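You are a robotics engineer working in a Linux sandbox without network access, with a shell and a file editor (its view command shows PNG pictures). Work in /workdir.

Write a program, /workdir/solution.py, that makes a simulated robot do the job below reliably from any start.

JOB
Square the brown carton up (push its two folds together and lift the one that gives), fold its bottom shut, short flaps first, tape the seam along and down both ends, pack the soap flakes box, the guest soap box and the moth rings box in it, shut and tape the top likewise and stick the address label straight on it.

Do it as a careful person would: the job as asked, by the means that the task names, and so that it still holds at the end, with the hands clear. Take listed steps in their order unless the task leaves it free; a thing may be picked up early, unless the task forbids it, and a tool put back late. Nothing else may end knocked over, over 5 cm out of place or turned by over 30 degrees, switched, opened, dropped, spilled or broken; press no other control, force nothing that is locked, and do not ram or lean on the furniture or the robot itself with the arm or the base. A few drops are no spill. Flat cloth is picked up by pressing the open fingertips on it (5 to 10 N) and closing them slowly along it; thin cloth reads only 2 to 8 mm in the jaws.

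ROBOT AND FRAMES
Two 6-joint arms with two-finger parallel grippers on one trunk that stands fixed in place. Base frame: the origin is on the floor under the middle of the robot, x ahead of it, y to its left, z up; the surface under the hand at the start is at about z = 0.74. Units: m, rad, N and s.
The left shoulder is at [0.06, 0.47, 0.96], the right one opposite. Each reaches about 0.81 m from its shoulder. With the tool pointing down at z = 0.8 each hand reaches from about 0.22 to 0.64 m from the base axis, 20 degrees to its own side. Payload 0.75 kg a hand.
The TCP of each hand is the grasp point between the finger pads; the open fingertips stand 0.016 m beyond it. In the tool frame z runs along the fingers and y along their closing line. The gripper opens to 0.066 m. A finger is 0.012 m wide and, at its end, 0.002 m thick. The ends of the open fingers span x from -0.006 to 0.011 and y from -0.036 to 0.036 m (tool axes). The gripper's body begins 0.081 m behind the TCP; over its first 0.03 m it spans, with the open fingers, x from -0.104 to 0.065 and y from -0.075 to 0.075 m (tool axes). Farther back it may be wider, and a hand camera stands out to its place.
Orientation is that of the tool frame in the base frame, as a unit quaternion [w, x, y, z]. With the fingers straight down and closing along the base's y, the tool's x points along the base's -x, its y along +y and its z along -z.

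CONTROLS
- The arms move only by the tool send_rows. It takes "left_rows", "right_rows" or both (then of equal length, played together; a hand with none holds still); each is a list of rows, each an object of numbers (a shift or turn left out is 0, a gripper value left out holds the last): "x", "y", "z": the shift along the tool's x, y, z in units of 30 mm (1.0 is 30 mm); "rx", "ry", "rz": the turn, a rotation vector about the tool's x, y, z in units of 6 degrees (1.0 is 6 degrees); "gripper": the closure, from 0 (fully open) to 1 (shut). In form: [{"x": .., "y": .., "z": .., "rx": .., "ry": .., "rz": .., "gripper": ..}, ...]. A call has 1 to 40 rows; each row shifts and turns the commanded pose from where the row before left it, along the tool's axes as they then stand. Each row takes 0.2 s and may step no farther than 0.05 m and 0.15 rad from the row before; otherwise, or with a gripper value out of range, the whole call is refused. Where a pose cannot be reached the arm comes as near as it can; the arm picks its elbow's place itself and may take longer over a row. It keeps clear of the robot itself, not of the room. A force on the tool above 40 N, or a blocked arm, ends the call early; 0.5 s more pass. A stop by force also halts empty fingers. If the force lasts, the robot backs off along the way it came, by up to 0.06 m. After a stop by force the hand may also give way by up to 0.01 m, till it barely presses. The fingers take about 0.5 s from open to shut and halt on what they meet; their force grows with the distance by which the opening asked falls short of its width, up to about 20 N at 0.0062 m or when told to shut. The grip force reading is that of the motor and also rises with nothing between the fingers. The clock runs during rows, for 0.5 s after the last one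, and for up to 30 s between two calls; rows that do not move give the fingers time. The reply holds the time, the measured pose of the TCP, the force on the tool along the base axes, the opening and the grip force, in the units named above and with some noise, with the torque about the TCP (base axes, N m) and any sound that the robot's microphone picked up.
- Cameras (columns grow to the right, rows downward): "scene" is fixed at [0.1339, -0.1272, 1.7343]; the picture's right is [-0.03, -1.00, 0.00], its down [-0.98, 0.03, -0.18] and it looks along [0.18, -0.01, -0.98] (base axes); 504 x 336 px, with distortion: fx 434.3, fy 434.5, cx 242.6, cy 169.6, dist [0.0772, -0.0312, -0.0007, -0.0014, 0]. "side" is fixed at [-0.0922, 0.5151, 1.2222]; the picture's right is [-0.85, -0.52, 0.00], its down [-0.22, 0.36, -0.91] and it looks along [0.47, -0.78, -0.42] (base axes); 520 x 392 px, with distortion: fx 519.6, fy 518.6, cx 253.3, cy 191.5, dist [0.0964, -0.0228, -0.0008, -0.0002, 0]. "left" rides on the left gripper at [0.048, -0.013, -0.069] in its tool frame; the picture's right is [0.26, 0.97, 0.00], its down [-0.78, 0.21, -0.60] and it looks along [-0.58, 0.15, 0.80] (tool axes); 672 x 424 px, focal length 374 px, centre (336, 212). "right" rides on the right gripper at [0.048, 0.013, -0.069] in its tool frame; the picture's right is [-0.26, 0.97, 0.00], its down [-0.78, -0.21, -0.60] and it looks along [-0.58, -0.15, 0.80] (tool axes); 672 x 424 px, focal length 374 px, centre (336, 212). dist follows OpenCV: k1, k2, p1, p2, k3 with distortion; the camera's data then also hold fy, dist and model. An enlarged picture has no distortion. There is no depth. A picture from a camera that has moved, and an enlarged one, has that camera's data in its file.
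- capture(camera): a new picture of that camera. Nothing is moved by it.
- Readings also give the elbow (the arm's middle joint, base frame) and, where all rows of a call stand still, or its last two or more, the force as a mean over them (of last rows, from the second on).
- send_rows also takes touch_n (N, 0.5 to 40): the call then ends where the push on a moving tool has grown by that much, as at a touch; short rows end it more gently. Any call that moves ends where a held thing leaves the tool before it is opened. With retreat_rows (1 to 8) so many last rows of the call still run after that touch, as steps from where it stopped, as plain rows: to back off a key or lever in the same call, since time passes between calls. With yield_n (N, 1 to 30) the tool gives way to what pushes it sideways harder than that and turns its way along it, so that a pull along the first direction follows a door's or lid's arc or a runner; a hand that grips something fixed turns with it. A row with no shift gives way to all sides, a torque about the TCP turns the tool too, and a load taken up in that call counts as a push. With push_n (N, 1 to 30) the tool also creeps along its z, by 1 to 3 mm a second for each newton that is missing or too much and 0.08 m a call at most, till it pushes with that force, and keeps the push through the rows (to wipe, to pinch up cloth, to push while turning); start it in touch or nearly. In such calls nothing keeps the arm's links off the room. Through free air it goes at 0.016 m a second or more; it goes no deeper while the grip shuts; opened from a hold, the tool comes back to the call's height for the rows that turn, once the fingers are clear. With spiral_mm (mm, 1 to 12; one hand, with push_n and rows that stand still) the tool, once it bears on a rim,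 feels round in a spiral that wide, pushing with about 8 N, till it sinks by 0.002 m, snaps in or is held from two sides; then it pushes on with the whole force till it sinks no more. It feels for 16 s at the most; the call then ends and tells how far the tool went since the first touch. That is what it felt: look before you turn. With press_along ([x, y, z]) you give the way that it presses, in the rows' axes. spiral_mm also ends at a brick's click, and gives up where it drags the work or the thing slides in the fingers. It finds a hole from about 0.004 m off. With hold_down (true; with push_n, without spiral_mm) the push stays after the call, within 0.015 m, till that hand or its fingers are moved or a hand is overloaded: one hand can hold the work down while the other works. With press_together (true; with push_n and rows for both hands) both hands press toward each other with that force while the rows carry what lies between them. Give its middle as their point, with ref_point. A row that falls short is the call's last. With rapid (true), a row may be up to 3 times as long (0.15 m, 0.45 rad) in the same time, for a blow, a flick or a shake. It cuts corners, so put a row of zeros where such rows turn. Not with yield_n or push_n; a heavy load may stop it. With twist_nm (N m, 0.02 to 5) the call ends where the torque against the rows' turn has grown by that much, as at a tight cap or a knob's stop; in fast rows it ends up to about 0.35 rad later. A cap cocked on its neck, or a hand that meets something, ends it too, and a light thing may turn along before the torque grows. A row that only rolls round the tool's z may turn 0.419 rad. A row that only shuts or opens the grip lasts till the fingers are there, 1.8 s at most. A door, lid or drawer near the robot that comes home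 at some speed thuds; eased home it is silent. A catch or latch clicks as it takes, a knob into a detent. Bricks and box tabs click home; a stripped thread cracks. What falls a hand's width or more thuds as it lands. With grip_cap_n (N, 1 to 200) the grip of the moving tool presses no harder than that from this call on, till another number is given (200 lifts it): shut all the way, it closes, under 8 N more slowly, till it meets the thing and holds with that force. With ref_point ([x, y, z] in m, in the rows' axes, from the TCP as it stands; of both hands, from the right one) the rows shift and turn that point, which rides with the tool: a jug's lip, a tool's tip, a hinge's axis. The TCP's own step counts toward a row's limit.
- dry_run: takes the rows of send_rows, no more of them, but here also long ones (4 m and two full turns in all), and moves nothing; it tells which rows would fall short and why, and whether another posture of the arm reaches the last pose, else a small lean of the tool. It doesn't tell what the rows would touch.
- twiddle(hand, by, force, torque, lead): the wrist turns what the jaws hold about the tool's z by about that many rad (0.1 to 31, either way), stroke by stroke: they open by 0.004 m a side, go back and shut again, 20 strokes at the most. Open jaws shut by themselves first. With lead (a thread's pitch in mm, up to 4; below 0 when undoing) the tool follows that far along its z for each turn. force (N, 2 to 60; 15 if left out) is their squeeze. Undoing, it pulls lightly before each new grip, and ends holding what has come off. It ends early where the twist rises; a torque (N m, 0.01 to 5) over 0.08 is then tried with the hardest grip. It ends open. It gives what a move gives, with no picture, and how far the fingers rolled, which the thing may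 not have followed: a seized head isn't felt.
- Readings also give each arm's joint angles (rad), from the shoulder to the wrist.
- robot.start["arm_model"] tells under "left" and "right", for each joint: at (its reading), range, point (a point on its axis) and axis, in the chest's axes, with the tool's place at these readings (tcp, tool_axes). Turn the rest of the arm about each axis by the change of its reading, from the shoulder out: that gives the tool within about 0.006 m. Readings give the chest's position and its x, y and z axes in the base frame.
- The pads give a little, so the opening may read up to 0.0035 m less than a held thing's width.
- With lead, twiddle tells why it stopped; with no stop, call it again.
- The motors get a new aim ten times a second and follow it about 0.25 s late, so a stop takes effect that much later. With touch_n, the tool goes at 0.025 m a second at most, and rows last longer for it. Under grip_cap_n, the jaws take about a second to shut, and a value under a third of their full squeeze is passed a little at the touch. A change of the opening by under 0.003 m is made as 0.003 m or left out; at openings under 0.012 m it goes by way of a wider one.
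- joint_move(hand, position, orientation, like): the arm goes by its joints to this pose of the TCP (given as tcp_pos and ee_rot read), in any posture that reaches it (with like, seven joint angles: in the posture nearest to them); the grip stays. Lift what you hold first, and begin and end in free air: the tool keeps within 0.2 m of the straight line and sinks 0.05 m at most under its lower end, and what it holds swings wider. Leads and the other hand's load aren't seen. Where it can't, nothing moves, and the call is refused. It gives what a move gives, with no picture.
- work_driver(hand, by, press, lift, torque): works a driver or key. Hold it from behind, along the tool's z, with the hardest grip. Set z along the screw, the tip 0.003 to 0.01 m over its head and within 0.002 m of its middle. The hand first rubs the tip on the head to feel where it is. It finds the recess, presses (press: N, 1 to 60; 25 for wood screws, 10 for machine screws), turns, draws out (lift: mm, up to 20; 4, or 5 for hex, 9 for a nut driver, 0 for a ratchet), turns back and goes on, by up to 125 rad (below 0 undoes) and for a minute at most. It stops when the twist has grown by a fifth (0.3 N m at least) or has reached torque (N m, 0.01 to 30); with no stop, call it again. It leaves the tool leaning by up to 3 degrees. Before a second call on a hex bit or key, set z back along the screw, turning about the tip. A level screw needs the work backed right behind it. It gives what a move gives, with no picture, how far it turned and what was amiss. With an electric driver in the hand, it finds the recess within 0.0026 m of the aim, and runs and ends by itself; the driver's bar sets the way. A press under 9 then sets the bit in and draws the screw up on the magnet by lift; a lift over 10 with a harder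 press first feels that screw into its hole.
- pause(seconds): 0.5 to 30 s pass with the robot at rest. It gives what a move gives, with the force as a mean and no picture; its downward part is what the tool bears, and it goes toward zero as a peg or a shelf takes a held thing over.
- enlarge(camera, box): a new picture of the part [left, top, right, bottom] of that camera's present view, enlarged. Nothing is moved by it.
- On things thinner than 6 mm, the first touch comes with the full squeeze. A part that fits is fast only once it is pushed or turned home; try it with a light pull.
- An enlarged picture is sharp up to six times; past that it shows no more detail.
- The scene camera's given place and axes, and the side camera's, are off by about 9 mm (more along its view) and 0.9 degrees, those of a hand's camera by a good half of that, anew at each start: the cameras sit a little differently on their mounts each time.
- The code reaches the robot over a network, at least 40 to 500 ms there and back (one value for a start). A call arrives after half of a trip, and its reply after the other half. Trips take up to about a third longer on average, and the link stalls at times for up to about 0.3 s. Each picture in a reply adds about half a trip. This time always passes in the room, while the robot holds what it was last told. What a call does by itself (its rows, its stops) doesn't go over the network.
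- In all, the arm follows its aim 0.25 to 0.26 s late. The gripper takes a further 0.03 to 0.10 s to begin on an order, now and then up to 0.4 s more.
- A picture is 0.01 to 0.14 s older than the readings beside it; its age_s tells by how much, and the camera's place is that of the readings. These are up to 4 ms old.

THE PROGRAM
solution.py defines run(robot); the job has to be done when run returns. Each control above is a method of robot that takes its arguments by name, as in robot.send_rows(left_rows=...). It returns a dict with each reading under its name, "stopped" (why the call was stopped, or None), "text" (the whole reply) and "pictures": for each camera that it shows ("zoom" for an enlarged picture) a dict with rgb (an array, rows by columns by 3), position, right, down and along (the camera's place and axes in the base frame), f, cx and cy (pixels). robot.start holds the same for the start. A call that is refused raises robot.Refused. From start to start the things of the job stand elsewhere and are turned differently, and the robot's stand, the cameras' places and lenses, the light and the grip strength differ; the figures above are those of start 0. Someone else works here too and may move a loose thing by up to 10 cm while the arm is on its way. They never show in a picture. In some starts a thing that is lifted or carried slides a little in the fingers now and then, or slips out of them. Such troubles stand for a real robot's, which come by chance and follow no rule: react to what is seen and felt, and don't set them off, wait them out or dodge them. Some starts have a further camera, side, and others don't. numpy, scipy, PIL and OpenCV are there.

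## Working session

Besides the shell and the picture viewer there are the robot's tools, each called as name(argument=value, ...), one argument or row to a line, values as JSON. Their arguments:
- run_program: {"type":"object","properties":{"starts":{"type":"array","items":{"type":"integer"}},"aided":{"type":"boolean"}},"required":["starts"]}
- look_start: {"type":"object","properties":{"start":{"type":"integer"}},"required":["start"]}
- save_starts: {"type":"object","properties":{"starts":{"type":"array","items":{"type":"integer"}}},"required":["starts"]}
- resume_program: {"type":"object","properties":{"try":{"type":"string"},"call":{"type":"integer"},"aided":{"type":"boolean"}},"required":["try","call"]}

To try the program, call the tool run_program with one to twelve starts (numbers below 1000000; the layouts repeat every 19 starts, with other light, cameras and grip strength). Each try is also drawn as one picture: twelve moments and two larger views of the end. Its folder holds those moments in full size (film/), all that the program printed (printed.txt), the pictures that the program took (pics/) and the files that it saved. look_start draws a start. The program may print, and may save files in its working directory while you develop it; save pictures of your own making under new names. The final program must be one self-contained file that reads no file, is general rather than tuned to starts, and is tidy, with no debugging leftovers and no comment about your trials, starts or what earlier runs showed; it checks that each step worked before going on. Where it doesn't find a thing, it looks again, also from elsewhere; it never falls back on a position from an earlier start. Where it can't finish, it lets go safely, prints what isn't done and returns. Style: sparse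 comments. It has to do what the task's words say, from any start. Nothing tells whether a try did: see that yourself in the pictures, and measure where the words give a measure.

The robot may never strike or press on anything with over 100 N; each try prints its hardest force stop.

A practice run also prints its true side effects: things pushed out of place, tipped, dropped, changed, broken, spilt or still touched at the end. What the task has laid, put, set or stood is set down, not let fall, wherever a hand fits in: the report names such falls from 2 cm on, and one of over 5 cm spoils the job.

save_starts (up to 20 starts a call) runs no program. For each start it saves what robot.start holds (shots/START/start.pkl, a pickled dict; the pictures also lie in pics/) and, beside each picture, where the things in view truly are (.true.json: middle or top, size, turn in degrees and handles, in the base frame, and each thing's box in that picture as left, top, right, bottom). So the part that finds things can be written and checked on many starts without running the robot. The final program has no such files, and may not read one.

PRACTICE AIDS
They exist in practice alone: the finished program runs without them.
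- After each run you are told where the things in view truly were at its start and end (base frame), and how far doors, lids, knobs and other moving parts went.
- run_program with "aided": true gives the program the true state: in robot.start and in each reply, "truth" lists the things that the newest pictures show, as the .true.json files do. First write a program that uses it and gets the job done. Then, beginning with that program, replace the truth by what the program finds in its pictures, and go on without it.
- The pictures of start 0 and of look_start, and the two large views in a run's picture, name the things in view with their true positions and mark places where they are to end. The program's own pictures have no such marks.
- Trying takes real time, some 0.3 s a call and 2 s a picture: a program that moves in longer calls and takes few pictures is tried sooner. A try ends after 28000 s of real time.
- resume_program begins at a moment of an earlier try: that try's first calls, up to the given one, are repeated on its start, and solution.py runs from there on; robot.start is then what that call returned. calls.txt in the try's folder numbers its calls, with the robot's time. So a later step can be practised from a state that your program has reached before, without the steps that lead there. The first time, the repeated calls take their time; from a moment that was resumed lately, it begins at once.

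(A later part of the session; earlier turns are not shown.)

```bash
cd /workdir && cat p/k_job.py p/x_dev.py
```

```text
# ---------------------------------------------------------------- looking and moving on purpose

class Worker:
    """Keeps track of the things and carries out strokes."""

    def __init__(self, robot):
        self.arms = Arms(robot)
        self.room, self.eyes = Room(self.arms), Eyes(self.arms)
        self.things, self.held = {}, None

    def rest(self, *hands):
        """Takes hands high up beside their shoulders, out of the way."""
        self.update()
        for hand in hands:
            places = [vec(waist, -0.2, 1.35, 0, 1.9, waist) for waist in (-0.25, 0, 0.25)]
            self.room.travel(hand, max(places, key=lambda q: min(self.room.slack(hand, q[None], self.arms.tool_shape(hand)), 0.01)))

    def scan(self, hand, count):
        """Pictures of the table from well-spread postures."""
        random, goals, views = self.room.random, [], []
        while len(goals) < count:
            eye = random.uniform((0.15, -0.05, 1.0), (0.42, 0.4, 1.2)) * [1, -SIDE[hand], 1]
            target = vec(random.uniform(0.38, 0.6), 0.4 * eye[1] + random.uniform(-0.25, 0.1), 0.78)
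            for q in postures(hand, [looking(hand, eye, target, rot(Z, random.uniform(0, 360)) @ X)])[:1]:
                if abs(q[0, 3]) < 2 and q[0, 4] > 0.3 and q[0, 1] > -0.35 and self.room.slack(hand, q, hand_shape(hand, OPEN)) > 0.02:
                    goals.append(q[0])
        while goals:
            self.room.travel(hand, goals.pop(np.argmin(norm((goals - self.arms.aim[hand]) * LEVER))))
            self.arms.pause()
            views.append(self.eyes.take(hand))
        self.rest(hand)
        return views

    def calibrate(self):
        """Finds the errors of the joints and cameras; gives the calibrated views and the points seen in them."""
        arms, room, eyes = self.arms, self.room, self.eyes
        room.put('unseen', joined([block((0.17, -1, 0.7), (1, 1, 0.84)), block((0.5, -0.6, 0.7), (1, 0.3, 1.02))]), 0.03)
        if 'side' in eyes.fixed:
            place = eyes.stated('side')[0]
            room.put('side camera', joined([solid(place, (0.05, 0.05, 0.04)), solid(place - 0.3 * Z, (0.025, 0.025, 0.3))]))
        self.rest(*HANDS)
        views = [view for name in eyes.fixed for view in eyes.quarters(name)]
        for count in (11, 6, 6):
            views += self.scan('right', count) + self.scan('left', count)
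            fix, points, support = calibrate(views)
            if min(support['left'], support['right'], 8 * support['scene']) >= 500:
                break
        arms.pause()
        views += [eyes.take(hand) for hand in HANDS]
        eyes.fix = fix
        eyes.white = {name: table_tint([view for view in views if view.name == name]) for name in fix}
        for hand in HANDS:
            arms.aim[hand] = arms.aim[hand] + fix[hand][6:] - arms.offset[hand]
            arms.offset[hand] = fix[hand][6:]
        for view in views:
            view.eye, view.axes = camera_pose(view.name, view.given, fix[view.name])
            view.white = eyes.white[view.name]
        return [view for view in views if view.name != 'side'], points

    def update(self):
        for name, thing in self.things.items():
            self.room.put(name, thing.bulk(), 0.025 if name == 'carton' else 0.015)
        if self.held:
            self.room.put(self.held.name, NOTHING)

    def cover(self, thing):
        return joined(other.solids() for name, other in self.things.items()
                      if name != thing.name and not (self.held and name == self.held.name))

    def views_of(self, thing, border):
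        """New pictures from all cameras that have a thing in sight."""
        self.arms.pause()
        points = corners(grown(thing.solids(), border)).reshape(-1, 3)
        views = [self.eyes.around('scene', points)]
        for hand in HANDS:
            eye, axes = camera_pose(hand, self.arms.read_joints(hand), self.eyes.fix[hand])
            local = (points - eye) @ axes
            if ((np.abs(local[:, :2]) < local[:, 2:] * [0.85, 0.53]).all(1) & (local[:, 2] < 0.55)).mean() > 0.2:
                views.append(self.eyes.take(hand))
        return [view for view in views if view]

    def look(self, thing):
        """Fits a thing to new pictures, if need be to wider ones. Gives the pictures."""
        for border in (0.018, 0.13):
            views = self.views_of(thing, border)
            fit = locate(thing, views, self.cover(thing))
            if fit.share > 0.45:
                thing.become(fit.thing)
                self.update()
                return views
        raise Trouble(f'the {thing.name} is not to be seen')

    def check(self, thing):
        before = thing.but()
        self.look(thing)
        if thing.distance(before) > 0.025:
            raise Trouble(f'the {thing.name} has moved')

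    def free_hands(self):
        return [hand for hand in HANDS if not len(self.arms.load[hand])]

    def watch(self, thing):
        self.ready(*(Stroke(watch, hand, thing) for hand in self.free_hands()))

    def seek(self, thing, variants):
        """Looks for a thing all over the table, from more and more places."""
        views, cover = [], self.cover(thing)
        for count in (0, 3, 5):
            views += [view for hand in self.free_hands() for view in self.scan(hand, count)]
            views += [*self.eyes.quarters('scene'), *map(self.eyes.take, self.free_hands())]
            fit = find(variants, views, 45, cover)
            if fit.share > 0.55:
                thing.become(fit.thing)
                return self.update()
        raise Trouble(f'the {thing.name} is lost')

    def back_off(self):
        """Lets go of all but the tape gun, and draws the hands back along their fingers and upward."""
        arms, tracks = self.arms, {}
        arms.relax()
        if self.held and not self.grips('right', GUN_HANDLE):
            self.held, arms.load['right'] = None, NOTHING
        self.update()
        for hand in HANDS:
            if arms.unsure[hand]:
                arms.swing(hand, arms.joints(hand))
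            if hand in self.free_hands() and arms.opening(hand) > arms.width[hand] + 0.002:
                arms.grip(hand, min(arms.opening(hand) + 0.012, OPEN), grip_cap_n=200)
            pose, ways = arms.goal(hand), itertools.product((0.035, 0.018, 0), (0.06, 0.03))
            for back, up in ways if self.room.slack(hand, arms.aim[hand][None], arms.tool_shape(hand)) < 0.02 else ():
                track = [moved(pose, -back * pose[1][:, 2] + rise * Z) for rise in (0.003, up)]
                q = nearest_posture(hand, track, arms.aim[hand])
                if q is not None and joint_room(q - arms.offset[hand]) > -0.02:
                    tracks.setdefault(hand, track)
        if tracks:
            self.move(tracks, 0.008)

    def grips(self, hand, width):
        return abs(self.arms.opening(hand) + 0.001 - width) < 0.007

    def ready(self, *strokes, busy=()):
        """Brings hands to the starts of their strokes, and an idle hand out of their way."""
        arms, room = self.arms, self.room
        self.update()
        for stroke in strokes:
            if rate(room, stroke) < -0.006:
                raise Trouble(f'no room for the {stroke.hand} hand to work')
        waiting = [hand for hand in HANDS if hand not in busy]
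        for stroke in strokes:
            hand, other = stroke.hand, OTHER[stroke.hand]
            waiting.remove(hand)
            path = stroke.path if len(strokes) == 1 else stroke.path[:1]
            if other in waiting and gaps(arm_shape(hand, thinned(path), stroke.tool()), arms.shape(other)).min() < 0.045:
                self.rest(other)
            if not len(arms.load[hand]) and arms.width[hand] != stroke.make.width:
                arms.grip(hand, stroke.make.width, grip_cap_n=200)
            room.travel(hand, stroke.path[0])

    def perform(self, *strokes, **steps):
        """Carries out the named phases, each in steps of the given length."""
        for phase, step in steps.items():
            self.do(phase, *strokes, step=step)

    def do(self, phase, *strokes, step=0.02, turn=0.12):
        self.move({stroke.hand: stroke[phase] for stroke in strokes}, step, turn)

    def move(self, tracks, step=0.02, turn=0.12):
        if not self.arms.move(tracks, step, turn):
            raise Trouble('a hand was stopped')


def run(robot):
    import pickle, io, base64, time, traceback, zlib
    G = globals(); out = open('log.txt', 'w'); shots = []; looks = []; trace = []
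    class Rec:
        def __init__(s, r): s.r = r; s.n = 0; s.Refused = r.Refused; s.start = r.start; s.truth = {}; s.tag = ''; s.clock = 0
        def __getattr__(s, k):
            def f(**kw):
                try: r = getattr(s.r, k)(**kw)
                except s.Refused as e: say('REFUSED', k, e); raise
                s.n += 1; s.clock = r.get('clock', s.clock)
                for t in r.get('truth') or []: s.truth[t['name']] = dict(t, call=s.n)
                if 'left_width' in r:
                    heard = [l for l in r['text'].split('\n') if l.startswith('heard')]
                    trace.append((s.n, s.tag, k, {a: b for a, b in r.items() if a not in ('truth', 'text', 'pictures')}, heard))
                    if k != 'pause' or heard or r.get('stopped'):
                        F = lambda h: np.round(r[h + '_wrist_force']).astype(int).tolist()
                        say('  ', s.tag, k[:5], *(f"{h[0].upper()}{F(h)} w{r[h + '_width'] * 1000:.1f}" for h in HANDS if h + '_rows' in kw or kw.get('hand') == h), *heard)
                if r.get('stopped') or 'out of reach' in r['text']: say('STOP', k, r['stopped'], [l for l in r['text'].split('\n') if 'reach' in l])
                return r
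            return f
    rec = Rec(robot)
    import builtins
    def say(*a): builtins.print(rec.n, *a, file=out, flush=True)
    class P(pickle.Pickler):
        def persistent_id(s, o):
            if o is rec: return '*'
            if callable(o) and G.get(getattr(o, '__name__', None)) is o and getattr(o, '__module__', None) == __name__: return o.__name__
    class U(pickle.Unpickler):
        def persistent_load(s, k): return rec if k == '*' else G[k]
    def dumps(o): b = io.BytesIO(); P(b).dump(o); return b.getvalue()
    import builtins; G['print'] = lambda *a: (say('NOTE', rec.tag, *a), builtins.print(rec.n, rec.tag, *a))
    locate0, best0 = locate, best_fit
    take0, refine0, search0, look0, do0, ready0, views0 = Eyes.take, refine, search, Worker.look, Worker.do, Worker.ready, Worker.views_of
    def take(s, name, box=None):
        v = take0(s, name, box); v.shot = len(shots); shots.append((rec.n, name, v.given, v.robot_shape)); return v
    def keep(f, views, cover): rec.fit = f.thing.but(), f.share, [v.shot for v in views], None, cover; return f
    def locate1(thing, views, cover): return keep(locate0(thing, views, cover), views, cover)
    def best1(guesses, views, cover=NOTHING): return keep(best0(guesses, views, cover), views, cover)
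    def show(t): return f'{t.x * 1000:.0f},{t.y * 1000:.0f},{t.yaw:.1f}' + (f' w{t.wall:.0f} n{t.near:.0f} r{t.right:.0f} f{t.far:.0f} l{t.left:.0f}' if isinstance(t, Carton) else '')
    def truth(t):
        T = {k: v for k, v in rec.truth.items() if v['call'] > rec.n - 5}; o = T.get({'carton': 'brown carton', 'tape gun': 'red tape gun'}.get(t.name, t.name))
        s = f"{o['centre']} {o['yaw']} t{o['tilt']}" if o else '-'
        if t.name == 'carton':
            end = 'top' if t.legs else 'bottom'; now = lambda k: '%.0f' % T['brown carton ' + k]['now'] if 'brown carton ' + k in T else '?'
            s += ' w' + now('left wall') + '/' + now('right wall') + ' ' + ' '.join(k[0].upper() + now(f'{k} {end} flap') for k in ('front', 'right', 'back', 'left'))
        return s
    def look(s, thing, *a, **k):
        before = thing.but(); rec.fit = None; first = len(shots)
        try: return look0(s, thing, *a, **k)
        finally:
            if rec.fit: looks.append((rec.n, rec.tag, before, thing.but(), rec.fit, dict(rec.truth), list(range(first, len(shots)))))
            say(f'LOOK#{len(looks) - 1}', thing.name, show(before), '->', show(rec.fit[0]) if rec.fit else '', f'share {rec.fit[1]:.2f}' if rec.fit else '', ''.join(shots[i][1][0] for i in range(first, len(shots))), '| T', truth(thing))
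    def do(s, phase, *strokes, **k): rec.tag = strokes[0].make.__name__ + '.' + phase; return do0(s, phase, *strokes, **k)
    def ready(s, *strokes, **k):
        rec.tag = 'to ' + strokes[0].make.__name__
        try: return ready0(s, *strokes, **k)
        finally: say('READY', *(f'{t.make.__name__} {t.hand} {t.variant} {1000 * (t.slack or 0):.0f}' for t in strokes))
    measure0 = Job.measure_gun
    def measure(s):
        before = s.held.but(); first = len(shots)
        try: return measure0(s)
        finally:
            h = s.held; g = rec.truth.get('red tape gun'); p, R = s.arms.pose('right'); t = ''
            if g and g.get('handles'):
                a, d = R.T @ (np.array(g['handles'][0]) - p), R.T @ (np.array(g['centre']) - g['handles'][0]); t = (a * 1000).round(), round(math.degrees(math.atan2(-d[0], d[2])), 1)
            if h and rec.fit and isinstance(rec.fit[0], HeldGun):
                say(f'GUN#{len(looks)} {h.x * 1000:.1f},{h.y * 1000:.1f},{h.z * 1000:.1f} swing {h.swing:.1f} give {rec.fit[0].give:.1f} share {rec.fit[1]:.2f} | T', t)
                looks.append((rec.n, rec.tag, before, h.but(), rec.fit, dict(rec.truth), list(range(first, len(shots)))))
    Eyes.take, Worker.look, Worker.do, Worker.ready, Job.measure_gun, G['locate'], G['best_fit'] = take, look, do, ready, measure, locate1, best1
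    recover0, seek0 = Job.recover, Worker.seek
    def recover(s):
        rec.tag = 'recover'; recover0(s); say('RECOVERED', *(f'{t.name[:4]} {show(t)} T {truth(t)};' for t in s.things.values()))
    def seek(s, t, v):
        try: seek0(s, t, v)
        finally: say('SEEK', t.name, show(t), getattr(t, 'size', ''), '| T', truth(t))
    Job.recover, Worker.seek = recover, seek
    if RESUME and robot.start.get('clock') != 0:
        r = robot.pause(seconds=0.5); far = lambda j: sum(np.abs(np.subtract(j[0].arms.last[h + '_joint angles'], r[h + '_joint angles'])).sum() for h in HANDS)
        job, first, rec.n = min((U(io.BytesIO(zlib.decompress(base64.b64decode(b)))).load() for b in RESUME), key=far); rec.n += 1
    else:
        job, first = Job(rec), 0
    t0 = time.time(); status = 'finished'
    try:
        for i, (what, step, *args) in list(enumerate(job.steps()))[first:LAST]:
            open(f'state{i}.pkl', 'wb').write(dumps((job, i, rec.n))); say(f'STEP {i} {what} clock {rec.clock:.0f} real {time.time() - t0:.0f}')
            job.attempt(step, *args)
        open(f'state{i + 1}.pkl', 'wb').write(dumps((job, i + 1, rec.n)))
    except Exception as e:
        status = f'{i} {what}: {e!r}'; say('FAILED', rec.tag, traceback.format_exc()[-700:])
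        try: job.arms.pause(); [job.eyes.take(n) for n in (*job.eyes.fixed, *HANDS)]
        except Exception: pass
    finally:
        open('data.pkl', 'wb').write(dumps(dict(shots=shots, looks=looks, trace=trace, fix=job.eyes.fix, white=job.eyes.white, truth=rec.truth)))
    builtins.print(status, f'| call {rec.n} real {time.time() - t0:.0f}')
```

```bash
cd /workdir && cat p/l_steps.py
```

```text
# ---------------------------------------------------------------- the job

class Job(Worker):
    carton = property(lambda self: self.things['carton'])
    gun = property(lambda self: self.things['tape gun'])

    def __init__(self, robot):
        super().__init__(robot)
        self.noted, self.bare, self.gun_place, self.turned = {}, [], None, None

    def attempt(self, step, *arguments):
        """Does a step. After trouble the hands back off, all is looked at anew, and the step goes on from how things are."""
        for tries in range(5):
            try:
                if tries:
                    self.recover()
                return step(*arguments)
            except (Trouble, self.arms.robot.Refused) as trouble:
                print(f'{trouble}; trying again' if tries < 4 else trouble)
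        raise Trouble('it failed five times')

    def recover(self):
        self.back_off()
        if not self.things:
            return
        self.rest(*HANDS)
        c = self.carton
        for thing in self.things.values():
            if not (self.held and thing is self.gun):
                views = self.views_of(thing, 0.1)
                fit = locate(thing, views, self.cover(thing))
                if fit.share > 0.7 and not (thing is c and self.turned):
                    thing.become(fit.thing)
                else:
                    self.seek(thing, thing.variants() + [self.turned] * (thing is c and bool(self.turned)))
        self.turned = None
        self.watch(c)
        views, cover = self.look(c), self.cover(c)
        c.become((best_fit(c.variants(), views, cover) if c.lying else fit_flaps(c, views, cover)).thing)
        self.arrange()

    def prepare(self):
        self.things, leaflet, (self.room.near_edge, self.room.left_edge) = survey(*self.calibrate())
        del self.room.things['unseen']
        self.room.put('leaflet', leaflet)

    def has_moved(self, thing):
        return thing.name not in self.noted or thing.distance(self.noted[thing.name]) > 0.015

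    def label(self):
        feeder = self.things['label feeder']
        return Label(x=feeder.x, y=feeder.y, z=feeder.z, yaw=feeder.yaw)

    def arrange(self):
        """Plans the carton's places among the gun and the feeder, and stands the boxes aside, the easiest first."""
        room, neighbours = self.room, [self.gun, self.things['label feeder']]
        if any(map(self.has_moved, neighbours)):
            self.update()
            for name in BOXES:
                room.put(name, NOTHING)
            self.plan = plan_places(room, self.carton, self.label())
            self.noted = {thing.name: thing.but() for thing in neighbours}
        pack = self.plan['top'].thing
        boxes = [box for name, box in self.things.items() if name in BOXES and not self.carton.holds(box)]
        while any(map(self.has_moved, boxes)):
            self.update()
            box = max(filter(self.has_moved, boxes), key=lambda box: rate(room, Stroke(park_box, 'left', box, box)))
            later = [Stroke(pack_box, 'left', other, pack) for other in boxes if not self.has_moved(other)]
            rate_all(room, later)
            busy = joined([swept(later), *(swept(self.plan[name].needs) for name in self.plan if name not in ('label', 'top tape'))])
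            spot = parking(room, box, pack, busy).thing
            self.handle(Stroke(park_box, 'left', box, spot), spot)
            self.noted[box.name] = box.but()

    def handle(self, stroke, target):
        arms, box = self.arms, stroke.things[0]
        self.ready(stroke)
        self.check(box)
        self.do('near', stroke)
        self.check(box)
        self.do('around', stroke, step=0.01)
        arms.grip('left', 0, grip_cap_n=12)
        for phase, step in dict(lift=0.025, go=0.025, over=0.02, above=0.015, down=0.004).items():
            if not self.grips('left', box.size[0]):
                raise Trouble(f'the {box.name} is not in the hand')
            if not arms.move({'left': stroke[phase]}, step, 0.12) and self.grips('left', box.size[0]):
                here, (lifted,), (gripped,) = arms.goal('left'), stroke['lift'], stroke['around']
                self.move({'left': [raised(here, lifted[0][2] - here[0][2]), lifted, raised(gripped, 0.015)]}, 0.015)
                self.do('around', stroke, step=0.004)
                raise Trouble(f'the {box.name} met something on its way')
        arms.grip('left', box.size[0] + 0.008)
        self.perform(stroke, out=0.01, away=0.025)
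        box.become(target)
        self.check(box)

    def bring(self, name, needs):
        """Moves the carton to its planned place, unless it has room enough where it is."""
        c, room, place = self.carton, self.room, self.plan[name]
        for enough in (0.009, 0.006, 0.003, 0, -0.004):
            self.update()
            if rate_all(room, needs(c)) >= min(enough, place.slack - 0.004):
                return
            target = c.but(x=place.thing.x, y=place.thing.y, yaw=place.thing.yaw)
            if c.lying and c.wall < 6:
                way = needs_to_shift(room, slide, HANDS, c, target)
                if rate_all(room, way) < 0.002:
                    detour = best_place(room, target.but(yaw=c.yaw), lambda via: needs_to_shift(room, slide, HANDS, via, target)
                                        + needs_to_shift(room, drag, ['right' if c.y < 0 else 'left'], c, via), 0)
                    way = detour.needs[-1:] if detour.slack > rate_all(room, way) + 0.003 else way
            elif c.lying:
                return
            else:
                ways = [(0, (carry, HANDS))] + [(0.006, (drag, [hand])) for hand in HANDS if min(c.near, c.far) > 25]
                way = best_of(room, ways, lambda way: needs_to_shift(room, *way, c, target)).needs
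            self.shift([need for need in way if isinstance(need, Stroke)])
        raise Trouble('the carton does not come to its place')

    def shift(self, strokes):
        """Carries out strokes that take the carton somewhere."""
        c, steps = self.carton, dict(near=0.022, down=0.004, press=0.004, clamp=0.005, lift=0.008, go=0.016, lower=0.004, free=0.008)
        target = [thing for thing in strokes[0].things if isinstance(thing, Carton)][-1]
        self.ready(*strokes)
        self.check(c)
        self.turned = target if (target.lying, target.legs) != (c.lying, c.legs) else None
        for phase in list(strokes[0].phases())[1:]:
            self.do(phase, *strokes, step=steps.get(phase, 0.02), turn=0.105)
            if phase == 'clamp' and strokes[0].make is carry:
                self.tighten(strokes)
        c.become(target)
        self.look(c)
        self.turned = None

    def tighten(self, strokes):
        for squeeze in (-0.0055, -0.007, -0.0085):
            if (self.arms.force('left') - self.arms.force('right'))[1] > 2 * 23:
                break
            for stroke in strokes:
                stroke.variant = dict(stroke.variant, squeeze=squeeze)
            self.do('clamp', *strokes)

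    def square(self):
        """Opens the flat carton and holds it square until a short flap is folded in."""
        arms, c = self.arms, self.carton
        if c.wall > 75 and c.left > 25:
            return
        via, end = self.plan['stand'].thing, self.plan['bottom'].thing
        self.bring('square', lambda c: needs_to_square(self.room, c) + needs_to_carry(c.but(wall=85, left=45), via, end, 90))
        left, right = both = Stroke(stop_fold, 'left', c), Stroke(lift_fold, 'right', c)
        self.ready(*both)
        self.check(c)
        self.perform(*both, near=0.02, down=0.004, squeeze=0.005)
        for one, other in zip(left['open'], right['open']):
            arms.correct('left', Z)
            arms.correct('right', c.ex)
            self.move({'left': [one], 'right': [other]}, 0.008)
        arms.relax()
        self.do('upright', *both, step=0.012)
        c.wall = 90
        self.do('away', left, step=0.015)
        self.check(c)
        stroke = Stroke(brace, 'left', c)
        self.ready(stroke, busy=['right'])
        self.perform(stroke, near=0.02, fold=0.009, away=0.02)
        self.perform(right, lift=0.008, away=0.02)
        c.become(c, wall=84, left=44)
        self.look(c)
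        if c.wall < 75:
            raise Trouble('the carton does not stay square')

    def stand(self):
        if self.carton.lying:
            self.shift(clamping(self.carton, self.plan['stand'].thing, self.plan['bottom'].thing, 90))

    def shut(self, place):
        """Folds the short flaps, keeps them down, and folds the long ones over them."""
        c, self.bare = self.carton, ['right', 'left']
        if min(c.near, c.far) > 30 and min(c.left, c.right) > 70:
            return
        self.bring(place, lambda c: needs_to_shut(self.room, c))
        span = self.fold_shorts()
        self.fold_near_flap()
        hold = Stroke(hold_long, 'left', c)
        self.ready(hold, busy=['right'])
        self.check(c)
        self.perform(hold, near=0.012, fold=0.008)
        c.near = 90
        self.do('away', span, step=0.012)
        push = Stroke(push_long, 'right', c)
        self.ready(push, busy=['left'])
        self.check(c)
        self.perform(push, near=0.02, fold=0.008)
        self.do('away', hold, push, step=0.012)
        c.become(c, near=50, far=45, left=87, right=87)
        self.watch(c)
        c.become(fit_flaps(c, self.look(c), self.cover(c)).thing)
        if min(c.near, c.far) < 30 or min(c.left, c.right) < 70:
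            raise Trouble('the flaps stand open')

    def fold_shorts(self):
        c = self.carton
        left, right = both = Stroke(hold_short, 'left', c), Stroke(span_shorts, 'right', c)
        self.ready(*both)
        self.check(c)
        self.do('near', *both)
        if c.left > 30:
            self.perform(left, half=0.008, fold=0.008)
            c.become(c, wall=88, left=90)
            self.check(c)
            both = [right]
        self.perform(*both, half=0.008, fold=0.008)
        self.do('span', right, step=0.005, turn=0.05)
        self.do('away', left, step=0.012)
        c.become(c, wall=90, left=90, right=90)
        return right

    def fold_near_flap(self):
        arms, c = self.arms, self.carton
        pinch = Stroke(pinch_long, 'left', c)
        self.ready(pinch, busy=['right'])
        self.check(c)
        self.perform(pinch, near=0.02, around=0.015)
        arms.grip('left', 0)
        self.do('fold', pinch, step=0.008, turn=0.14)
        self.do('back', pinch, step=0.01, turn=0.14)
        arms.grip('left', 0.03)
        self.do('away', pinch)
        c.near = 36

    def tape(self, place):
        """Lays two strips that overlap in the middle of the seam, and each again if it is not seen afterwards."""
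        c = self.carton
        while self.bare:
            if self.held and rate_all(self.room, needs_to_tape(self.room, c)) < -0.004:
                self.lay_gun()
            if not self.held:
                self.bring(place, lambda c: needs_to_tape(self.room, c))
                self.take_gun()
            self.steady_gun()
            self.tape_right() if self.bare[0] == 'right' else self.tape_left()
            del self.bare[0]
        self.return_gun()
        self.watch(c)
        self.bare = bare_ends(c, self.look(c))
        if self.bare:
            raise Trouble(f'tape is missing on the {" and ".join(self.bare)}')

    def take_gun(self):
        arms, gun = self.arms, self.gun
        stroke = Stroke(take_gun, 'right', gun)
        self.ready(stroke)
        self.check(gun)
        self.do('near', stroke)
        self.check(gun)
        self.gun_place = self.gun_place or gun.but()
        self.do('around', stroke, step=0.012)
        arms.grip('right', 0)
        self.held = HeldGun(z=0.006)
        arms.load['right'] = self.held.load()
        self.do('lift', stroke, step=0.025)
        self.do('hang', stroke, turn=0.08)

    def measure_gun(self):
        """Finds how the gun sits in the hand, which the scene camera sees while it leans."""
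        arms, held = self.arms, self.held
        if not self.grips('right', GUN_HANDLE):
            raise Trouble('the tape gun is not in the hand')
        self.ready(Stroke(show_gun, 'right', self.carton, held))
        arms.pause()
        arms.load['right'], held.tool = NOTHING, arms.pose('right')
        fit = best_fit([held.but(swing=swing, give=-5) for swing in sweep(-32, 32, 4)], self.views_of(held, 0.07))
        held.become(fit.thing, give=0)
        arms.load['right'] = held.load()

    def steady_gun(self):
        self.measure_gun()
        if abs(self.held.swing) > 12:
            stroke = Stroke(align_gun, 'right', self.gun, self.held)
            self.ready(stroke)
            self.do('tilt', stroke, turn=0.08)
            self.held.swing = 0
            self.measure_gun()

    def lay_gun(self):
        arms = self.arms
        self.steady_gun()
        self.gun.become(self.gun_place)
        stroke = Stroke(lay_gun, 'right', self.gun, self.held.swing)
        self.ready(stroke)
        self.perform(stroke, near=0.02, touch=0.004, lay=0.022)
        arms.grip('right', OPEN)
        arms.load['right'], self.held = NOTHING, None
        self.do('away', stroke)
        self.look(self.gun)

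    def return_gun(self):
        for _ in range(3):
            if self.held:
                self.lay_gun()
            if self.gun.distance(self.gun_place) < 0.03 and abs(wrap(self.gun.yaw - self.gun_place.yaw)) < 18:
                self.gun_place = None
                return
            self.take_gun()
        raise Trouble('the tape gun does not come back to its place')

    def tape_right(self):
        arms, c = self.arms, self.carton
        hold, roll = Stroke(hold_end, 'left', c), Stroke(tape_right, 'right', c, self.held)
        self.ready(hold)
        self.check(c)
        self.perform(hold, near=0.02, press=0.008)
        c.become(c.flaps(90, 89))
        self.check(c)
        self.ready(roll, busy=['left'])
        self.perform(roll, near=0.02, press=0.004, top=0.009, edge=0.008)
        arms.heard, opening = '', arms.opening('right')
        for i, pose in enumerate(roll['land']):
            stuck = 'rip' in arms.heard
            self.move({'right': [pose]}, 0.004)
            if stuck or arms.opening('right') > opening + 0.0006:
                break
        self.move({'right': [roll['wall'][-1 - i]]}, 0.006)
        self.do('away', roll, step=0.015)
        self.do('away', hold, step=0.015)
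        c.become(best_fit([c, c.flaps(88, 50)], self.look(c), self.cover(c)).thing)
        if min(c.near, c.far) < 75:
            raise Trouble('the tape does not hold the flaps')

    def tape_left(self):
        c = self.carton
        hold, roll = Stroke(hold_edge, 'left', c), Stroke(tape_left, 'right', c, self.held)
        self.ready(hold)
        self.check(c)
        self.perform(hold, near=0.02, press=0.005)
        self.ready(roll, busy=['left'])
        self.perform(roll, near=0.015, press=0.004, wall=0.006, edge=0.006, top=0.009, away=0.015)
        self.do('away', hold, step=0.012)
        self.look(c)

    def turn_over(self):
        via, end = self.plan['turn over'].thing, self.plan['top'].thing
        if not self.carton.legs:
            self.bring('turn over', lambda c: needs_to_carry(c, via, end, 180))
            self.shift(clamping(self.carton, via, end, 180))

    def spread(self):
        """Bends the top flaps outward, so that the hand fits in between them."""
        c = self.carton
        self.bring('top', lambda c: needs_to_pack(self.room, c))
        for make, rests in ((spread_short, dict(left=-26, right=-26)), (spread_long, dict(near=-22, far=-22))):
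            if max(getattr(c, side) for side in rests) > -14:
                both = [Stroke(make, hand, c) for hand in HANDS]
                self.ready(*both)
                self.check(c)
                self.perform(*both, near=0.02, enter=0.012, bend=0.008, away=0.018)
                c.become(c, **rests)
                self.look(c)
        if max(getattr(c, side) for side in SIDES) > -14:
            raise Trouble('the top flaps do not stay open')

    def pack(self, name):
        box, c = self.things[name], self.carton
        if not c.holds(box):
            self.check(c)
            self.handle(Stroke(pack_box, 'left', box, c), packed(box, c))
        del self.things[name], self.room.things[name]

    def stick_label(self):
        """Lays the label on, sets it right while it still lies loose, and presses it down."""
        arms, c = self.arms, self.carton
        self.look(self.things['label feeder'])
        label = self.label()
        self.bring('label', lambda c: needs_to_label(self.room, c, label))
        aim = c.but()
        take = Stroke(take_label, 'left', label, aim)
        self.ready(take)
        self.check(c)
        self.check(label)
        self.do('near', take)
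        self.check(label)
        self.do('around', take, step=0.008)
        arms.grip('left', 0)
        self.perform(take, peel=0.008, go=0.02)
        self.look(c)
        aim.become(c)
        spot, seen = label_spot(c), label_spot(c)
        for last in (False, False, True):
            self.move({'left': take['go'][-1:]})
            self.do('lay', take, step=0.008)
            self.look(seen)
            if last or seen.distance(spot) < 0.01 and abs(seen.yaw - spot.yaw) < 2.5:
                break
            aim.yaw += spot.yaw - seen.yaw
            aim.x, aim.y = (spot.at() + rot(Z, spot.yaw - seen.yaw) @ (aim.at() - seen.at()))[:2]
            seen.become(spot)
        press = Stroke(press_label, 'right', c, seen)
        self.ready(press, busy=['left'])
        for i in range(4):
            self.perform(press, **{f'above {i}': 0.015, f'press {i}': 0.004})
            if i == 0:
                arms.grip('left', 0.007)
                self.perform(take, out=0.005, away=0.02)
            self.do(f'lift {i}', press, step=0.008)
        self.do('away', press)

    def check_label(self):
        c = self.carton
        self.watch(c)
        self.look(c)
        seen = label_spot(c)
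        self.look(seen)
        if abs(seen.yaw - label_spot(c).yaw) > 6 or not all(c.holds(Thing(x=x, y=y)) for x, y, _ in corners(seen.solids())[0]):
            print('the label is not straight on the carton')

    def steps(self):
        return [('find the things', self.prepare), ('stand the boxes aside', self.arrange),
                ('square the carton up', self.square), ('stand it on its head', self.stand),
                ('fold the bottom shut', self.shut, 'bottom'), ('tape the bottom', self.tape, 'bottom tape'),
                ('turn the carton over', self.turn_over), ('spread the top flaps', self.spread),
                *((f'pack the {name}', self.pack, name) for name in BOXES),
                ('fold the top shut', self.shut, 'top'), ('tape the top', self.tape, 'top tape'),
                ('stick the label on', self.stick_label), ('check the label', self.check_label),
                ('take the hands away', self.rest, *HANDS)]
```

```bash
cd /workdir; cat tools/load.py tools/build.py tools/dryrun.py tools/smoke.py tools/lg.sh | cut -c1-260
```

```text
import pickle,glob,json,sys,time
from PIL import Image
exec(''.join(open(f).read() for f in sorted(glob.glob('/workdir/p/[a-j]_*.py'))))
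np.set_printoptions(precision=3,suppress=True,linewidth=200)
def pic_files(d): return sorted((f for f in glob.glob(f'{d}/pics/*.png') if not f.split('/')[-1].startswith('000_')),key=lambda f:int(f.split('/')[-1].split('_')[0]))
def load_view(f,shot,fix):
    n,name,given,shape=shot[:4]
    p=json.load(open(f[:-3]+'json')); p['rgb']=np.array(Image.open(f).convert('RGB'))
    return View(name,p,given,fix[name],shape,None)
def load_survey(s):
    d=sorted(glob.glob(f'/workdir/runs/*_start{s}/survey.pkl'))[-1][:-11]; shots,fix,cloud,truth=pickle.load(open(d+'/survey.pkl','rb'))
    V=[load_view(f,x,fix) for f,x in zip(pic_files(d),shots)]
    for n in fix:
        w=table_tint([v for v in V if v.name==n])
        for v in V:
            if v.name==n: v.white=w
    return V,fix,cloud,truth
def sheet(ims,cols,out='/workdir/view/a.png',scale=1):
    h=max(i.shape[0] for i in ims); w=max(i.shape[1] for i in ims); M=np.zeros((h*-(-len(ims)//cols),w*cols,3),np.uint8)
    for k,i in enumerate(ims):
        if i.ndim==2: i=np.dstack([i]*3)
        M[k//cols*h:k//cols*h+i.shape[0],k%cols*w:k%cols*w+i.shape[1]]=i
    Image.fromarray(cv2.resize(M,None,fx=scale,fy=scale,interpolation=cv2.INTER_AREA)).save(out)
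def draw(view,*things,colour=(0,255,0)):
    im=view.rgb.copy()
    for t in things:
        e=Edges(t,view,0.006)
        for p,sil in zip(view.project(e.points),e.outer): cv2.circle(im,tuple(int(round(a)) for a in p),0,colour if sil else (255,255,0),-1)
    return im
def load_things(s):
    T,leaflet,edges,fix=pickle.load(open(f'/workdir/shots/{s}/things.pkl','rb'))
    return {n:globals()[c](**v) for n,(c,v) in T.items()},leaflet,edges,fix
def make_room(s):
    exec(open('/workdir/tools/dry.py').read(),D:={})
    things,leaflet,edges,fix=load_things(s); arms=Arms(D['Fake'](globals(),s)); room=Room(arms)
    for h in HANDS: arms.offset[h]=fix[h][6:]
    room.near_edge,room.left_edge=edges; room.put('leaflet',leaflet)
    for n in('label feeder','tape gun'): room.put(n,things[n].bulk(),0.015)
    return room,things
exec(''.join(open(f).read() for f in sorted(glob.glob('/workdir/p/[k-l]_*.py'))))
class _U(pickle.Unpickler):
    def persistent_load(s,k): return None if k=='*' else globals()[k]
def state(run,i): return _U(open(f'/workdir/runs/{run}/state{i}.pkl','rb')).load()[0]
def data(run):
    D=_U(open(f'/workdir/runs/{run}/data.pkl','rb')).load(); F=pic_files(f'/workdir/runs/{run}'); D['files']=F[len(F)-len(D['shots']):]
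    def view(i):
        v=load_view(D['files'][i],D['shots'][i],D['fix']); v.white=D['white'][v.name]; return v
    D['view']=view; return D
def low(room,needs): return [(n.make.__name__+n.hand[0] if isinstance(n,Stroke) else i, round(1000*v)) for i,n in enumerate(needs) if (v:=(rate(room,n) if isinstance(n,Stroke) else room.spare(n,('carton',)) if isinstance(n,np.ndarray) else n))<0.01]
def tips(D,a,b,hands=HANDS):
    """true fingertip middle after calls a..b"""
    for n,tag,k,r,heard in D['trace']:
        if a<=n<=b and k!='pause':
            out=[]
            for h in hands:
                A=Arms.__new__(Arms); A.last=r; p,R=forward(h,A.read_joints(h)+D['fix'][h][6:])
                out+=[h[0].upper(),((p+R@vec(.0035,0,.016))*1000).round(1),'y',R[:,1].round(2),'F',np.round(r[h+'_wrist_force'])]
            print(n,tag,*out,*heard)
"""build.py final | dev [LAST] [RUN:STEP ...]"""
import sys,glob,base64,zlib,re
a=sys.argv[1:]; src=''.join(open(f).read() for f in sorted(glob.glob('/workdir/p/[a-l]_*.py')))
if a[0]=='final': src+=open('/workdir/p/m_run.py').read()
else:
    R=[]; last=[x for x in a[1:] if ':' not in x]
    for run,step in (x.split(':') for x in a[1:] if ':' in x):
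        d=f'/workdir/runs/{run}'; R.append(base64.b64encode(zlib.compress(open(f'{d}/state{step}.pkl','rb').read())).decode())
        print('try',run,'call',re.search(rf'^(\d+) STEP {step} .*',open(d+'/log.txt').read(),re.M).group(0))
    src+=f'RESUME={R!r}\nLAST={last[0] if last else None}\n'+open('/workdir/p/x_dev.py').read()
compile(src,'solution.py','exec'); open('/workdir/solution.py','w').write(src); print(len(src.split('\n')),'lines')
exec(open('/workdir/tools/load.py').read())
exec(open('/workdir/tools/dry.py').read(),D:={})
for s in map(int,sys.argv[1:]):
    things,leaflet,edges,fix=load_things(s); r=D['Fake'](globals(),s); job=Job(r); A=job.arms
    job.calibrate=lambda: (job.room.put('unseen',NOTHING),job.rest(*HANDS)); survey=lambda *a: (things,leaflet,edges)
    job.look=lambda t,**k: job.update() or []; fit_flaps=lambda c,*a: Fit(c,1,1); best_fit=lambda g,*a: Fit(g[0],1,1); bare_ends=lambda *a: []
    def mg(): job.ready(Stroke(show_gun,"right",job.carton,job.held)); A.load['right']=job.held.load()
    job.measure_gun=mg; cur={}; low={}
    h0=job.handle
    def handle(st,t): cur['w']=st.things[0].size[0]; h0(st,t); cur.pop('w')
    job.handle=handle; A.opening=lambda h: max(r.w[h],cur.get('w',0) if h=='left' else 0.022*bool(job.held))
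    d0=job.do
    def do(ph,*st,**k): cur['ph']=st[0].make.__name__+'.'+ph; d0(ph,*st,**k); cur['ph']='after '+cur['ph']
    job.do=do
    def hook():
        a,b=(arm_shape(h,r.q[h],A.tool_shape(h)) for h in HANDS); g=gaps(a[None],b).min(); k=cur.get('ph'); low[k]=min(low.get(k,1),g)
    r.hook=hook; t=time.time()
    for what,step,*args in job.steps():
        try: step(*args)
        except Trouble as e: print(s,'TROUBLE',what,e,cur); break
    print(s,'clock',round(r.clock),'calls',r.calls,'cpu',round(time.time()-t),'hand gaps',{k:round(v*1000) for k,v in low.items() if v<0.028})
"""runs the BUILT solution.py on the ideal robot with perception stubbed; forces one recover per step"""
import runpy,os,sys,pickle,types
os.makedirs('/tmp/smoke',exist_ok=True); os.chdir('/tmp/smoke')
G={'__name__':'sol'}; exec(compile(open('/workdir/solution.py').read(),'solution.py','exec'),G)
exec(open('/workdir/tools/dry.py').read(),D:={}); s=int(sys.argv[1]) if sys.argv[1:] else 5
T,leaflet,edges,fix=pickle.load(open(f'/workdir/shots/{s}/things.pkl','rb')); things={n:G[c](**v) for n,(c,v) in T.items()}
r=D['Fake'](G,s); Fit=G['Fit']; cur={}
def cal(j): cur['j']=j; j.room.put('unseen',G['NOTHING']); j.rest(*G['HANDS']); j.eyes.white={k:G['np'].zeros(3) for k in j.eyes.fix}; return ()
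G['Worker'].calibrate=cal; G['survey']=lambda *a:(things,leaflet,edges)
G['search']=lambda t,*a:(t,1); G['refine']=lambda t,*a:Fit(t.but(swing=0) if isinstance(t,G['HeldGun']) else t,0.9,1); G['bare_ends']=lambda *a:[]
G['find']=lambda v,*a:Fit(v[0],.9,1); G['Worker'].grips=lambda j,h,w:True; G['Carton'].variants=lambda c:[c]
r0=G['Worker'].ready; n=[0]
def ready(j,*a,**k):
    n[0]+=1
    if sys.argv[2:] and n[0]%int(sys.argv[2])==0 and not k and a[0].make.__name__!='watch': raise G['Trouble']('test')
    return r0(j,*a,**k)
G['Worker'].ready=ready
G['run'](r); print('calls',r.calls)
if os.path.exists('log.txt'): os.system('grep -A12 FAILED log.txt | cut -c1-200')
#!/bin/bash
# lg.sh RUN FROMSTEP [TOSTEP] [grep pattern]
awk -v a=$2 -v b=${3:-99} '$2=="STEP"{s=$3} s>=a&&s<=b' /workdir/runs/$1/log.txt | grep -E "${4:-.}" | sed 's/ send_ / /; s/, /,/g; s/  */ /g' | cut -c1-${W:-190}
```

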